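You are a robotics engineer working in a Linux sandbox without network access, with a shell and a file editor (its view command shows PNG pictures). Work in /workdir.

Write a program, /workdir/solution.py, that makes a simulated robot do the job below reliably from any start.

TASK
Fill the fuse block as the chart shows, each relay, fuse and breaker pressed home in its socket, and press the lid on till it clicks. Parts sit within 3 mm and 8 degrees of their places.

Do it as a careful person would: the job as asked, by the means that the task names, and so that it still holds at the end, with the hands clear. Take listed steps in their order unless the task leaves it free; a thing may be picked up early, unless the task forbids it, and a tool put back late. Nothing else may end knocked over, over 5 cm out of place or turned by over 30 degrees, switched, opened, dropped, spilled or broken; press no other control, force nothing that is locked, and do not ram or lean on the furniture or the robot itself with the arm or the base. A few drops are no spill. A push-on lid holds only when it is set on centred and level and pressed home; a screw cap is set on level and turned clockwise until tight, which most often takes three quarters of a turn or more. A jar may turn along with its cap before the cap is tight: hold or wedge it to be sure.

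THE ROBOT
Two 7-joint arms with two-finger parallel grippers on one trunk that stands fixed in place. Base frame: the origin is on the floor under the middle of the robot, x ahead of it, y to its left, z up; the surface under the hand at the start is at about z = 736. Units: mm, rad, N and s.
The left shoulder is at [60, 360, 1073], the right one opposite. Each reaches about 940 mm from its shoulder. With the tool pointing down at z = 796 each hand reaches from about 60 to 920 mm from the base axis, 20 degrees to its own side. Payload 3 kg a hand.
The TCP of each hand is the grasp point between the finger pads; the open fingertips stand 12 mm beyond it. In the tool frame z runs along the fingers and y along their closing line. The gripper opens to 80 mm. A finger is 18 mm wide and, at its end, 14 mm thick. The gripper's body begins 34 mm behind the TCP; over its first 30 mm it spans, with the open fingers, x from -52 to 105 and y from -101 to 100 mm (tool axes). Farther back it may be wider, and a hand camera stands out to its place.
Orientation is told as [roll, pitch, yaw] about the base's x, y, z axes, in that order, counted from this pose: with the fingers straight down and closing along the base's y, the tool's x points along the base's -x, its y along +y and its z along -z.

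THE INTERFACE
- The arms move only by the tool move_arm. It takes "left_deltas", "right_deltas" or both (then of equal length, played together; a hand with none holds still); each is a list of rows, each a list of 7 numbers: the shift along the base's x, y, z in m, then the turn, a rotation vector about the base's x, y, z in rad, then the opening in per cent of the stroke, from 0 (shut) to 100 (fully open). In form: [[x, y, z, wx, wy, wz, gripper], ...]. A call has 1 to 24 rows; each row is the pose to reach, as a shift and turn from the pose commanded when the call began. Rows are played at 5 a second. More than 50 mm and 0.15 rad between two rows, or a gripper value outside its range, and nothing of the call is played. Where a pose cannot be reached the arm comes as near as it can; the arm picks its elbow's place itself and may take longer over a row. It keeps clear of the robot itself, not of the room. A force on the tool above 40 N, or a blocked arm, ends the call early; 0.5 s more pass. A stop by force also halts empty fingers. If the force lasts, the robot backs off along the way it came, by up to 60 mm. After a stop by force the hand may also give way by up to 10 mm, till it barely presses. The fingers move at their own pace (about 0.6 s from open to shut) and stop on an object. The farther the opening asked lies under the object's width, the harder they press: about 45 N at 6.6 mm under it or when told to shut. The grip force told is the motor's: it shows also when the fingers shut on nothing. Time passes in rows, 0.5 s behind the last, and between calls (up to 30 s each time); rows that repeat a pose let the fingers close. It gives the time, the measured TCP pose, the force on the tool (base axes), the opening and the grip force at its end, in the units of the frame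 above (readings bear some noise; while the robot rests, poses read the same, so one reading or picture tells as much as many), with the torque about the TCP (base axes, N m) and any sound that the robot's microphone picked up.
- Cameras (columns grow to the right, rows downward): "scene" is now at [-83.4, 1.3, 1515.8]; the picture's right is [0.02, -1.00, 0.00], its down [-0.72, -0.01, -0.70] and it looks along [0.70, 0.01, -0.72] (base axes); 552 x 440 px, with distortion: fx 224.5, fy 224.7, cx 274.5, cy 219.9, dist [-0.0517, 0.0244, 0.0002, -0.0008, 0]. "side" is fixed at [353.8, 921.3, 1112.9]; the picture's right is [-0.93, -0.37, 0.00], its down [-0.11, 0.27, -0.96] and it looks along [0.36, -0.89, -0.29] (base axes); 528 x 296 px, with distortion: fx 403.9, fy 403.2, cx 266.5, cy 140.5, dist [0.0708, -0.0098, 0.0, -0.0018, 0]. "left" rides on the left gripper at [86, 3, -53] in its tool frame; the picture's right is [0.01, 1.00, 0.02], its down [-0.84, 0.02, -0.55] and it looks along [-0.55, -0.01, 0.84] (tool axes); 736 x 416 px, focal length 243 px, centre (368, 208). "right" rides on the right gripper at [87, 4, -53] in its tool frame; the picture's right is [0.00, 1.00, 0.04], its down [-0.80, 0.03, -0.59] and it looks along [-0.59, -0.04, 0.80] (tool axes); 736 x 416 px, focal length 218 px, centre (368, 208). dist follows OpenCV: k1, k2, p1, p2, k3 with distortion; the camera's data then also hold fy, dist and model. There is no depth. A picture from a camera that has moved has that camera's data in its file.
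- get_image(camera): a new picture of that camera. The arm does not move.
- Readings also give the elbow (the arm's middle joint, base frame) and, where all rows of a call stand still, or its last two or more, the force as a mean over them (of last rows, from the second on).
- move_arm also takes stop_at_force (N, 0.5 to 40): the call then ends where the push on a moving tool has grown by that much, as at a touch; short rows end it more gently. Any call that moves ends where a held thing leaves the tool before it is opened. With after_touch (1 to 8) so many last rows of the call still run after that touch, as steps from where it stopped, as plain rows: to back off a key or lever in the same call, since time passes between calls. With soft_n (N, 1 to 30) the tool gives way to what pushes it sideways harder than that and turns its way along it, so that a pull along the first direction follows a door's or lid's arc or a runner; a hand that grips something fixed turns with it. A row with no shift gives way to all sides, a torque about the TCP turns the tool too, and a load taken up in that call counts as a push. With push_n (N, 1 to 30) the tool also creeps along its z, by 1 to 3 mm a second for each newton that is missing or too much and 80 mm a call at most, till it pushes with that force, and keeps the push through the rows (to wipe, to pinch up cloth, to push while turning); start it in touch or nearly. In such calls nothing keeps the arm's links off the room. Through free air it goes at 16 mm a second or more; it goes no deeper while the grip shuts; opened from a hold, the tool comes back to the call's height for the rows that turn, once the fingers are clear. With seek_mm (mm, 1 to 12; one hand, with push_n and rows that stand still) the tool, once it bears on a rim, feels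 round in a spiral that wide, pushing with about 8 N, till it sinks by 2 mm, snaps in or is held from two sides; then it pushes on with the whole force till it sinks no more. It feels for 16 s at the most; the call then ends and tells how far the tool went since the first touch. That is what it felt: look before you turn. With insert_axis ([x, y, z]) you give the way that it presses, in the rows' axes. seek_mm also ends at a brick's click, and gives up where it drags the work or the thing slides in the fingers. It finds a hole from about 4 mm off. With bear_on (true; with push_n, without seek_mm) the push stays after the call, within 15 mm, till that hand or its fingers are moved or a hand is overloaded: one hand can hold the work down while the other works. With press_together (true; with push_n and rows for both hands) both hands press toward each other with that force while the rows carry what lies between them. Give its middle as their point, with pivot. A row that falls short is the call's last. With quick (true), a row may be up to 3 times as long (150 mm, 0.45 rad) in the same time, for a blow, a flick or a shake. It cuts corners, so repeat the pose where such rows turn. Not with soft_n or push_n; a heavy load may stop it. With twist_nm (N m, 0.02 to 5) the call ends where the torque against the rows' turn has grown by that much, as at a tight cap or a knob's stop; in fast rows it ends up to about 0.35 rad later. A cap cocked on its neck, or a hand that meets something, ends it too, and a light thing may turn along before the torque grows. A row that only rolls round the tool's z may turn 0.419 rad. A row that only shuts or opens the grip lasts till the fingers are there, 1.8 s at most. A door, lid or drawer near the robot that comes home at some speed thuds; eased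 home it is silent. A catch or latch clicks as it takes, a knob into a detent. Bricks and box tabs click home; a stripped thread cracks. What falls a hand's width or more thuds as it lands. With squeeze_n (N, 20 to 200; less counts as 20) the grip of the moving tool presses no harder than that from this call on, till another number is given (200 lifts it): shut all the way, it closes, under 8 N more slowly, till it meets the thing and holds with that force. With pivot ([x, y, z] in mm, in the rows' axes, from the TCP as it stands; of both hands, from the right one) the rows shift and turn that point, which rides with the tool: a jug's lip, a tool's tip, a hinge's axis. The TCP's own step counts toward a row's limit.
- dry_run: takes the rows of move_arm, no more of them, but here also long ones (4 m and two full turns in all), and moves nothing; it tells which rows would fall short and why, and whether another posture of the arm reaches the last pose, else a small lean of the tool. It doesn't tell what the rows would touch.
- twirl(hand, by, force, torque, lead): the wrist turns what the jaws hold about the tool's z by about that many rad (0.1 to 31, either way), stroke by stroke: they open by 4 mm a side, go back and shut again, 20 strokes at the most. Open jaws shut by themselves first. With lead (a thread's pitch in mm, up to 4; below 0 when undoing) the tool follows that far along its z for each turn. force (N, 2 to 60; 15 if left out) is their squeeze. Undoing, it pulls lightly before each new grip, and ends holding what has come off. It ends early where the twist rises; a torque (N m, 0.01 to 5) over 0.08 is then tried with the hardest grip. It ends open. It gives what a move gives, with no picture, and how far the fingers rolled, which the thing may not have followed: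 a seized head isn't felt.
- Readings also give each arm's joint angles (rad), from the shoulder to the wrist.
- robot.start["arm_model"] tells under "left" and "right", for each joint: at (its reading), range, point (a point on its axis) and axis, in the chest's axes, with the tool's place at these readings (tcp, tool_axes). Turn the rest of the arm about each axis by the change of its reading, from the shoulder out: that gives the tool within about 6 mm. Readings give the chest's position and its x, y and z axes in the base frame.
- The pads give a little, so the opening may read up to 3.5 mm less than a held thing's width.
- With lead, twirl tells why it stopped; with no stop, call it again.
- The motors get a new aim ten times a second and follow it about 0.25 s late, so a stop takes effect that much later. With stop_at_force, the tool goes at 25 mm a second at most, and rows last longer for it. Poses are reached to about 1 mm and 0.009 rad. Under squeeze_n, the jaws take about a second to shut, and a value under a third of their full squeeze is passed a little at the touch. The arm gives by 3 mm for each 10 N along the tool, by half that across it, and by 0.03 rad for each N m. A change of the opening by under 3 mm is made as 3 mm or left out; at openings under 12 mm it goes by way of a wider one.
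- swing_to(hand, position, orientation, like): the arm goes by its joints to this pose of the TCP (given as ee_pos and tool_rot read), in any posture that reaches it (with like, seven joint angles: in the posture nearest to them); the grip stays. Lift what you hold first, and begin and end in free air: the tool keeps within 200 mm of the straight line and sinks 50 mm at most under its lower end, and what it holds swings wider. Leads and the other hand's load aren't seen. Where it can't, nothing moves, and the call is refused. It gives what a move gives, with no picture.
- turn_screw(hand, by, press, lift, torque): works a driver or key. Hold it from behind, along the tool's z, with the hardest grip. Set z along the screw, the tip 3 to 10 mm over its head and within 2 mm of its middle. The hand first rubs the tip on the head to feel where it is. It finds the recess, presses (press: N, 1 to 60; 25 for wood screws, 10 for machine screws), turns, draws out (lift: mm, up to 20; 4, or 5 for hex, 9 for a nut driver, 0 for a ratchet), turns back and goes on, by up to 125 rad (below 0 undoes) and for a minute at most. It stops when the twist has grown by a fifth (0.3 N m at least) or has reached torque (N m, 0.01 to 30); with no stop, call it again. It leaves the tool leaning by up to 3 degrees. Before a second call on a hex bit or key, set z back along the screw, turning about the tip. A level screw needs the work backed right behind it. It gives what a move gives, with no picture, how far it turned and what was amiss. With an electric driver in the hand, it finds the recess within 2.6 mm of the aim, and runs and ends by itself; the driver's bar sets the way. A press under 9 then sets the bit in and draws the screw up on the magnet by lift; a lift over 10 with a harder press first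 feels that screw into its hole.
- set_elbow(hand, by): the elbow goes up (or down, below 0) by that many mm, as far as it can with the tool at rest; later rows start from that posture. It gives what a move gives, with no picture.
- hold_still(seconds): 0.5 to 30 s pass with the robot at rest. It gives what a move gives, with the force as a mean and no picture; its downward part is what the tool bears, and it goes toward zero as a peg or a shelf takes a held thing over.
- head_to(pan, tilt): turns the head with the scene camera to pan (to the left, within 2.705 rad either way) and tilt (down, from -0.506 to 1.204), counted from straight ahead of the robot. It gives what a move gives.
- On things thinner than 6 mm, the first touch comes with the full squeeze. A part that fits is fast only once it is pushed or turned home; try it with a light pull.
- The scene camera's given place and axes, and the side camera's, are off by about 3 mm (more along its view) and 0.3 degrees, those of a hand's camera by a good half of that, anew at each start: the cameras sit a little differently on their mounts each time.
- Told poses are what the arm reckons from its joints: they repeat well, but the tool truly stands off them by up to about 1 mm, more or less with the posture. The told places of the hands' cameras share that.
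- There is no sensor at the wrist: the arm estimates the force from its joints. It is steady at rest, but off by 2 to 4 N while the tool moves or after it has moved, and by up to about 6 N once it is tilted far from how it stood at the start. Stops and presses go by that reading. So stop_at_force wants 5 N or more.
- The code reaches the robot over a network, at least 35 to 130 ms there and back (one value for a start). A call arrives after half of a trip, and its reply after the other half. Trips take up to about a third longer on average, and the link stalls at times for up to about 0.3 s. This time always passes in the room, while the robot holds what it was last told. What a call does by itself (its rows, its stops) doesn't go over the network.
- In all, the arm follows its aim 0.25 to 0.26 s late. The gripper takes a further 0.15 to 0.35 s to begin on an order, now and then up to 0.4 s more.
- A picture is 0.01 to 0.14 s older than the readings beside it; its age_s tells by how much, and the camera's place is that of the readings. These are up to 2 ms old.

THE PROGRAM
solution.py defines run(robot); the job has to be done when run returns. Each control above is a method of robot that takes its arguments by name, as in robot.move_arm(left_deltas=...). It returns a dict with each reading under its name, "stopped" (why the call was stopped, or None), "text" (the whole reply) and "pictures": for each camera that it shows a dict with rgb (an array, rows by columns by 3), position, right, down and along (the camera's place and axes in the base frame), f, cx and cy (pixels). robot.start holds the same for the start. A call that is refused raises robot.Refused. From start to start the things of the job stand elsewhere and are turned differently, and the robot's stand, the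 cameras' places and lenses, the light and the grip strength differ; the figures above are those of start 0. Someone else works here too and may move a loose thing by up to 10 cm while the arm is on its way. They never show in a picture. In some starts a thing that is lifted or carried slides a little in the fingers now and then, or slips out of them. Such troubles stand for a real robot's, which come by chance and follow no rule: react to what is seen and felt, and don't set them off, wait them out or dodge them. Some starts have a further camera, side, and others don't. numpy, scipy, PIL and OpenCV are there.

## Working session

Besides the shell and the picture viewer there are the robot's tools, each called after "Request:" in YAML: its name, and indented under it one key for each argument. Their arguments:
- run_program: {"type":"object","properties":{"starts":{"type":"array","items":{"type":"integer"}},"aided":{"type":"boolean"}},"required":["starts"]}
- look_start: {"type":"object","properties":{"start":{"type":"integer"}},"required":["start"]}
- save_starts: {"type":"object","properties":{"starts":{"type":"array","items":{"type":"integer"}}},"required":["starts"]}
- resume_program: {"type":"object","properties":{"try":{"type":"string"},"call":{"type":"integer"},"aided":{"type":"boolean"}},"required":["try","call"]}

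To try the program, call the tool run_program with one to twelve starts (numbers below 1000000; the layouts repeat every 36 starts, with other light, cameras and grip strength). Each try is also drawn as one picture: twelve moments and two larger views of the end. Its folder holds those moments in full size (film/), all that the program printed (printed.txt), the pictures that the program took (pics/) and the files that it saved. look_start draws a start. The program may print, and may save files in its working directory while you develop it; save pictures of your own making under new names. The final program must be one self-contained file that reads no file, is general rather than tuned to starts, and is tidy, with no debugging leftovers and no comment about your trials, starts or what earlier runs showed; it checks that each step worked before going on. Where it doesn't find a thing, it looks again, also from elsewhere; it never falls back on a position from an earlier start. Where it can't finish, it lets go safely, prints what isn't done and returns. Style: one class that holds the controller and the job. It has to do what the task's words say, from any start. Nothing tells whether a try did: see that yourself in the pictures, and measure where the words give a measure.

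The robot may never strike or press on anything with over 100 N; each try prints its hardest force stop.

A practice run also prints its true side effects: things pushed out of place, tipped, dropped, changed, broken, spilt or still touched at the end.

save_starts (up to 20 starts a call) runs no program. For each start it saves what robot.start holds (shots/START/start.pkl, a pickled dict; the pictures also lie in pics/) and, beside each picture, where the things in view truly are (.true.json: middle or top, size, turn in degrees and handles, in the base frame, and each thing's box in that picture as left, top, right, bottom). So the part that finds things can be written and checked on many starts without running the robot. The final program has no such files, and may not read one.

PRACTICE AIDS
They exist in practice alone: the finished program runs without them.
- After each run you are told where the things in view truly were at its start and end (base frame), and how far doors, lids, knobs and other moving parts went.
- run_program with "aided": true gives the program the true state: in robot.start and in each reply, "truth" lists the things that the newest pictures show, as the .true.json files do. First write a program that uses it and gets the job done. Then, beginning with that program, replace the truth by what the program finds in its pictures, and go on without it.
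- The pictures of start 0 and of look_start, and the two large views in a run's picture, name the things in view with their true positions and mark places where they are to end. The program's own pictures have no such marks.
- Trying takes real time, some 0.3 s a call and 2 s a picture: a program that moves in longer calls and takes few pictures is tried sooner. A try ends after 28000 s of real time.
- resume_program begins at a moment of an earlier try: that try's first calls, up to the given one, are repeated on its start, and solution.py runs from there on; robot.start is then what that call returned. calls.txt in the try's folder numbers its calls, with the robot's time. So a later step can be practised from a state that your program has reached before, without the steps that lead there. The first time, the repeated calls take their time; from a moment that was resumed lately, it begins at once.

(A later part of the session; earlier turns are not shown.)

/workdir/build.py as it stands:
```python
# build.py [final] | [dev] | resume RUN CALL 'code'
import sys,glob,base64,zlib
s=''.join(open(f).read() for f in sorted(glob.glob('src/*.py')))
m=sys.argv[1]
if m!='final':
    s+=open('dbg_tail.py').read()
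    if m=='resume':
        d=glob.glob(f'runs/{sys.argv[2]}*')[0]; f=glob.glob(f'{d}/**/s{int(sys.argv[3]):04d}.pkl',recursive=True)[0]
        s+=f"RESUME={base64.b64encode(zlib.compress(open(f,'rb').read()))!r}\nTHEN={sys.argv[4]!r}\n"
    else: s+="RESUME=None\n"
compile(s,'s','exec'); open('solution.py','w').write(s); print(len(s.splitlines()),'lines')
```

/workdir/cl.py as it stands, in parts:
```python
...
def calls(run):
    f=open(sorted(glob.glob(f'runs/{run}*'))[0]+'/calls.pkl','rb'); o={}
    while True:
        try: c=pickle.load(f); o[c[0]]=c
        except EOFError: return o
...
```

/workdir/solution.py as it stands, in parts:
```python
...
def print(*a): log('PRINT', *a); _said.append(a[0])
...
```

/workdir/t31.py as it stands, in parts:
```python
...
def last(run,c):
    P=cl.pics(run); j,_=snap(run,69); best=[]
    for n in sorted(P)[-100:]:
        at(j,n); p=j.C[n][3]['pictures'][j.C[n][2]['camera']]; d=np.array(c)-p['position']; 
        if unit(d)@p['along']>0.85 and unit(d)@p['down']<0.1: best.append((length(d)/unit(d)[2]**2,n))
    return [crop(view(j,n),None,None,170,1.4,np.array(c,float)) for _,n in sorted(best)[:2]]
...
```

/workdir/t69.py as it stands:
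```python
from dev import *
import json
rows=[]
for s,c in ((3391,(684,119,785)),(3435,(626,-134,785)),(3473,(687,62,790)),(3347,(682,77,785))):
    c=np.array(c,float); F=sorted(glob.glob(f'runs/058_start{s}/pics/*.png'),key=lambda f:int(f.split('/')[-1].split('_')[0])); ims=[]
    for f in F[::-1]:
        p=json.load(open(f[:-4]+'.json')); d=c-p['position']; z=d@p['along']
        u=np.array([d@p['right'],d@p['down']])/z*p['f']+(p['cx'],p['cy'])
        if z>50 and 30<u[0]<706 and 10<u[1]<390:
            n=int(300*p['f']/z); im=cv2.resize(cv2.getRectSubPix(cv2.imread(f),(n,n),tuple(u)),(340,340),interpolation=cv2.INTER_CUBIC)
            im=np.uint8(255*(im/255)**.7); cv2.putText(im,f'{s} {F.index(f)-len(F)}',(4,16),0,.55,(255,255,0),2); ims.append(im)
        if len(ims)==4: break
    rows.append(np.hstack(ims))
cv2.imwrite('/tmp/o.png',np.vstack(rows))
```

Request:
run_program:
  starts: [3347,3119]
  aided: true

```text
start 3347: the program ran to its end; ended at 1481 s after 822 calls; force stops 0; side effects: none; picture: runs/059_start3347/film.png
truly, at the start (base frame, mm): large relay middle [449.0, 275.0, 752.0], turned -150.0 degrees; large relay middle [593.0, -51.0, 752.0], turned -163.0 degrees; large relay middle [707.0, 208.0, 752.0], turned -40.0 degrees; small relay middle [567.0, 19.0, 746.0], turned 103.0 degrees; small relay middle [876.0, 83.0, 746.0], turned 3.0 degrees; small relay middle [709.0, 314.0, 746.0], turned -120.0 degrees; small relay middle [692.0, 409.0, 746.0], turned 49.0 degrees; red fuse middle [769.0, -349.0, 743.0], turned -163.0 degrees; green fuse middle [524.0, 58.0, 743.0], turned 125.0 degrees; blue fuse middle [523.0, -131.0, 743.0], turned -78.0 degrees; circuit breaker middle [543.0, 130.0, 744.0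], turned -164.0 degrees; yellow fuse middle [677.0, -52.0, 744.0], turned -38.0 degrees; orange fuse middle [522.0, -242.0, 743.0], turned -17.0 degrees; green fuse middle [648.0, -328.0, 743.0], turned 103.0 degrees; circuit breaker middle [825.0, 57.0, 744.0], turned 67.0 degrees; fuse block lid middle [817.0, -131.0, 765.0], turned 105.0 degrees
truly, at the end (base frame, mm): large relay middle [635.0, 142.0, 786.0], turned 95.0 degrees; large relay middle [676.0, 145.0, 786.0], turned -85.0 degrees; large relay middle [716.0, 149.0, 785.0], turned -85.0 degrees; small relay middle [694.0, 102.0, 785.0], turned 95.0 degrees; small relay middle [723.0, 105.0, 785.0], turned 95.0 degrees; small relay middle [666.0, 100.0, 785.0], turned 95.0 degrees; small relay middle [637.0, 97.0, 785.0], turned 95.0 degrees; red fuse middle [727.0, 55.0, 782.0], turned 95.0 degrees; green fuse middle [698.0, 53.0, 782.0], turned 95.0 degrees; blue fuse middle [670.0, 50.0, 782.0], turned 95.0 degrees; circuit breaker middle [645.0, 3.0, 785.0], turned 95.0 degrees; yellow fuse middle [731.0, 10.0, 782.0], turned 95.0 degrees; orange fuse middle [702.0, 8.0, 783.0], turned 95.0 degrees; green fuse middle [674.0, 6.0, 782.0], turned 95.0 degrees; circuit breaker middle [641.0, 47.0, 785.0], turned 95.0 degrees; fuse block lid middle [682.0, 77.0, 796.0], turned 95.0 degrees
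2 setbacks; The block is filled and its lid is on.

start 3119: the program ran to its end; ended at 1696 s after 895 calls; force stops 0; side effects: none; picture: runs/059_start3119/film.png
truly, at the start (base frame, mm): large relay middle [822.0, 130.0, 761.0], turned 24.0 degrees; large relay middle [520.0, 473.0, 761.0], turned -166.0 degrees; large relay middle [879.0, 83.0, 761.0], turned 99.0 degrees; small relay middle [681.0, 205.0, 759.0], turned -89.0 degrees; small relay middle [544.0, 336.0, 754.0], turned 9.0 degrees; small relay middle [905.0, 292.0, 754.0], turned -88.0 degrees; small relay middle [794.0, 242.0, 754.0], turned -20.0 degrees; red fuse middle [567.0, 65.0, 751.0], turned -153.0 degrees; green fuse middle [490.0, 157.0, 751.0], turned 60.0 degrees; blue fuse middle [568.0, 10.0, 751.0], turned -74.0 degrees; circuit breaker middle [498.0, 46.0, 752.0], turned 5.0 degrees; yellow fuse middle [810.0, 4.0, 751.0], turned 87.0 degrees; orange fuse middle [792.0, 68.0, 751.0], turned 116.0 degrees; green fuse middle [563.0, 166.0, 751.0], turned 78.0 degrees; circuit breaker middle [432.0, -2.0, 752.0], turned -10.0 degrees; fuse block lid middle [848.0, -257.0, 775.0], turned 34.0 degrees
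truly, at the end (base frame, mm): large relay middle [736.0, 154.0, 795.0], turned -98.0 degrees; large relay middle [650.0, 166.0, 796.0], turned -97.0 degrees; large relay middle [693.0, 160.0, 796.0], turned -97.0 degrees; small relay middle [642.0, 119.0, 796.0], turned 83.0 degrees; small relay middle [671.0, 115.0, 796.0], turned 83.0 degrees; small relay middle [702.0, 111.0, 796.0], turned 83.0 degrees; small relay middle [733.0, 107.0, 796.0], turned 83.0 degrees; red fuse middle [725.0, 54.0, 793.0], turned 82.0 degrees; green fuse middle [659.0, 16.0, 793.0], turned 82.0 degrees; blue fuse middle [665.0, 62.0, 793.0], turned 82.0 degrees; circuit breaker middle [628.0, 19.0, 796.0], turned 83.0 degrees; yellow fuse middle [719.0, 7.0, 793.0], turned 82.0 degrees; green fuse middle [695.0, 58.0, 793.0], turned 82.0 degrees; circuit breaker middle [635.0, 66.0, 796.0], turned 83.0 degrees; fuse block lid middle [684.0, 88.0, 807.0], turned 82.0 degrees
1 setbacks; The block is filled and its lid is on.
```

```bash
cd /workdir && python build.py final && cmp solution.py old/solution10.py && echo restored; python - <<'E'
import cl,numpy as np
for run,name in(('059_start3119','orange fuse'),('059_start3347','yellow fuse')):
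    C=cl.calls(run); last=None
    print(run,'snaps',sum('snap' in str(c[3].get('heard')) for c in C.values()))
    for n,c in C.items():
        T=c[3].get('truth') or []
        if isinstance(T,dict): T=[t for v in T.values() for t in (v if isinstance(v,list) else [v])]
        for t in T:
            if t['name']==name and t.get('middle')!=last: last=t.get('middle'); print('  ',n,last) if last[2]<800 else None
E
grep -h "snap at" runs/059_start3347/log.txt | tr -s ' ' | tr '\n' ';'; echo; grep -h "push .*True\|bear_down\|tamp\|  enter l\|  enter r" runs/059_start3347/log.txt | sed 's/ax.*>//' | tr -s ' ' | cut -c1-100
```

```text
1701 lines
restored
059_start3119 snaps 16
059_start3347 snaps 16
 #133 snap at [-2.4, 3.6, 22.4]; #188 snap at [-5.7, 2.7, 18.3]; #254 snap at [-4.6, 0.6, 19.5]; #321 snap at [-3.2, 1.1, 19.4]; #415 snap at [-4.6, 0.6, 21.0]; #491 snap at [-4.4, -2.3, 17.9]; #558 snap at [-1.0, -1.8, 11.3]; #593 snap at [-5.0, 1.9, 18.9]; #629 snap at [-6.5, -5.6, 21.6]; #665 snap at [-2.6, -3.3, 16.5]; #700 snap at [-5.7, 3.4, 19.7]; #737 snap at [-6.0, 2.5, 22.8]; #797 snap at [-3.5, -2.7, 17.9];
 258 #124 enter left <large relay [716.8 148.1 790.7] [716.6 148.1 800.5]
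 266 #129 bear_down left -> True [717. 148.3 803.4] (0.0s)
 353 #179 enter left <fuse [730.7 10.3 789.1] [730.8 9.7 797.1]
 361 #184 bear_down left -> True [731.7 9.5 797.2] (0.0s)
 417 #215 enter right <breaker [641.4 47.3 791.3] [641.5 47. 801.9]
 #220 push right 18.0 -> True [640.9 47.1 801.3]
 425 #220 bear_down right -> True [641.2 46.8 801.9] (0.0s)
 473 #246 enter left <large relay [676.3 144.7 790.7] [677.3 144.8 800. ]
 480 #251 bear_down left -> True [677.1 145.2 800.7] (0.0s)
 595 #312 enter left <small relay [722.8 104.1 790.7] [722.9 104.2 804.9]
 603 #317 bear_down left -> True [722.3 104.5 805.1] (0.0s)
 660 #348 enter right <small relay [694.3 101.7 790.7] [694.7 101.8 805.1]
 753 #406 enter left <small relay [665.8 99.4 790.7] [666. 99.4 805.6]
 761 #411 bear_down left -> True [665.9 99.5 805.7] (0.0s)
 877 #477 enter right <small relay [637.3 97. 790.7] [636.3 96.9 804.8]
 891 #487 bear_down right -> True [635.3 97.1 804.7] (0.0s)
 951 #520 enter left <breaker [645.2 3.1 791.3] [645.1 3.3 800.8]
 #525 push left 18.0 -> True [645.3 2.8 801.3]
 960 #525 bear_down left -> True [645. 3.1 800.7] (0.0s)
 1011 #551 enter right <fuse [698.5 52.1 789.1] [698.5 51.9 796.9]
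 1019 #556 bear_down right -> True [699.3 51.9 796.5] (0.0s)
 1069 #585 enter left <fuse [670. 49.7 789.1] [670. 49.5 797.4]
 1077 #590 bear_down left -> True [670.3 49. 796.9] (0.0s)
 1136 #620 enter right <large relay [635.9 141.3 790.7] [634.9 141.2 799.9]
 1143 #625 bear_down right -> True [634.1 141.8 800.3] (0.0s)
 1200 #657 enter right <fuse [702.2 7.9 789.1] [702.2 7.5 796.9]
 1208 #662 bear_down right -> True [702.7 8. 796. ] (0.0s)
 1263 #692 enter left <fuse [673.7 5.5 789.1] [673.6 6.3 795.7]
 1271 #697 bear_down left -> True [674.1 6.4 795.9] (0.0s)
 1328 #728 enter left <fuse [727. 54.5 789.1] [727. 54.7 798.3]
 1336 #733 bear_down left -> True [727.1 54.4 798.2] (0.0s)
 1428 #788 enter right <small relay [694.3 101.7 790.7] [693.9 101.7 804.8]
 1436 #793 bear_down right -> True [693.9 102.2 804.4] (0.0s)
 1466 #814 enter right <lid [682.1 76.6 790.8] [682.1 76.4 824.2]
 #819 push right 18.0 -> True [681.7 76.9 823.4]
 1475 #819 bear_down right -> True [682. 76.6 824. ] (0.0s)
```

```bash
cd /workdir && grep -n "orange" runs/059_start3119/log.txt | cut -c1-170; python - <<'E'
import cl
C=cl.calls('059_start3119'); print([k for k in C[100][3] if 'tru' in k])
E
sed -i 's/for s,c in (.*/for s,c in ((3119,(684,88,790)),):/; s/058_start/059_start/; s/30<u\[0\]<706 and 10<u\[1\]<390/60<u[0]<680 and 40<u[1]<300/' t69.py && python t69.py
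```

```text
52:         ~orange fuse d=[-0.3 -0.3 -1.1] tilt 87
325:         ~orange fuse d=[ 0.6  0.3 -1.1] tilt 87
332:         ~orange fuse d=[ 0.1 -0.4 -1.1] tilt 87
340:         ~orange fuse d=[ 0.2  0.4 -1.1] tilt 87
348:         in hand <fuse [0.7 0.  9.9] ax[0.0, 0.0, -1.0] width=7.42> ~orange fuse d=[-0.2  0.1 -0.1] tilt 0
['truth']
```

View /tmp/o.png

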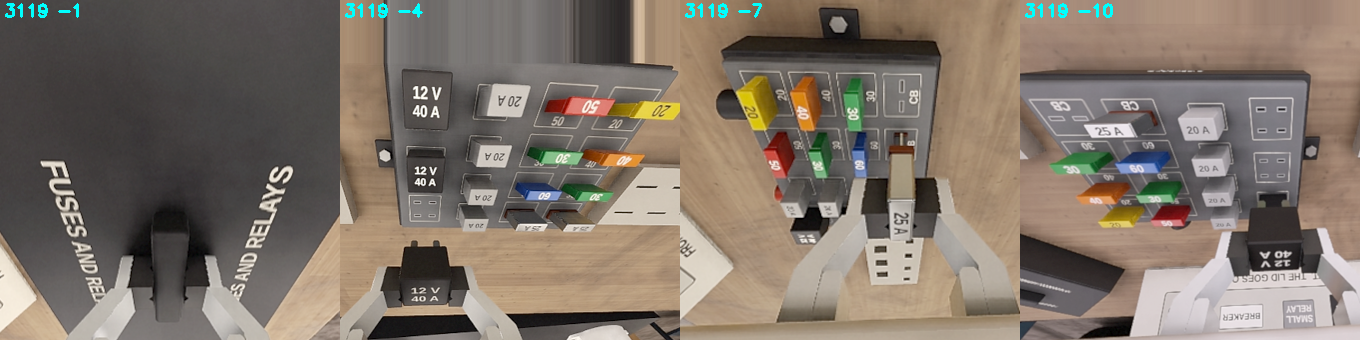

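```bash
cd /workdir && cmp solution.py runs/058_start3500/solution.py && cmp solution.py runs/057_start3045/solution.py && echo "identical to the tested file"; (mkdir -p /tmp/alone && cp solution.py /tmp/alone && cd /tmp/alone && python -c "import solution; print(solution.run)"); grep -n -i "truth\|pickle\|open(\|imwrite\|debug" solution.py; grep -n "^class \|print(f\|print(\"" solution.py; grep -n "# " solution.py | grep -v "# ----" | cut -c1-130
```

```text
identical to the tested file
<function run at 0x7ff82f4fa7a0>
593:class FuseBlockJob:
1676:            print(f"Setback: {setback}.")
1688:            print(f"Giving up: {trouble}.")
1694:            print("The block is filled and its lid is on.")
1697:            print("Not in place:", ", ".join((names if self.sockets else ["all parts"]) + ["lid"]))
25:# Things are handled this far before the block: a dropped one tumbles, and must stay on the table.
30:# The viewing distance of each look over the table, and how far its aim is shifted outward.
32:# Where to feel for a socket, in steps across and along the closing line.
162:# Sizes are nominal; their common scale is measured from the block.
166:BLOCK_BOXES = np.array([  # housing, ears, bolt heads and the two cable glands
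173:UNEXPLORED = np.array([  # the room that things may take up, until they have been seen
181:# Half sizes of a socket's printed outline, of its cell on the chart and of the frame round a slot.
187:# Socket style, paint, size of the body, size of a pin and the lean when lying on the broad side.
359:# The moves that a fit may try, one to a row: a shift and a turn in the base's axes.
362:# Upright, on the broad side, on the narrow side and on the head.
613:        self.rim = None  # the lid's seat
614:        self.aim = None  # the socket or seat that is being filled
1142:            for match in matches[-2:]:  # the block has much the same shape
1463:                self.leave(socket.shape, socket.pose)  # so as to look what lies on the socket
```

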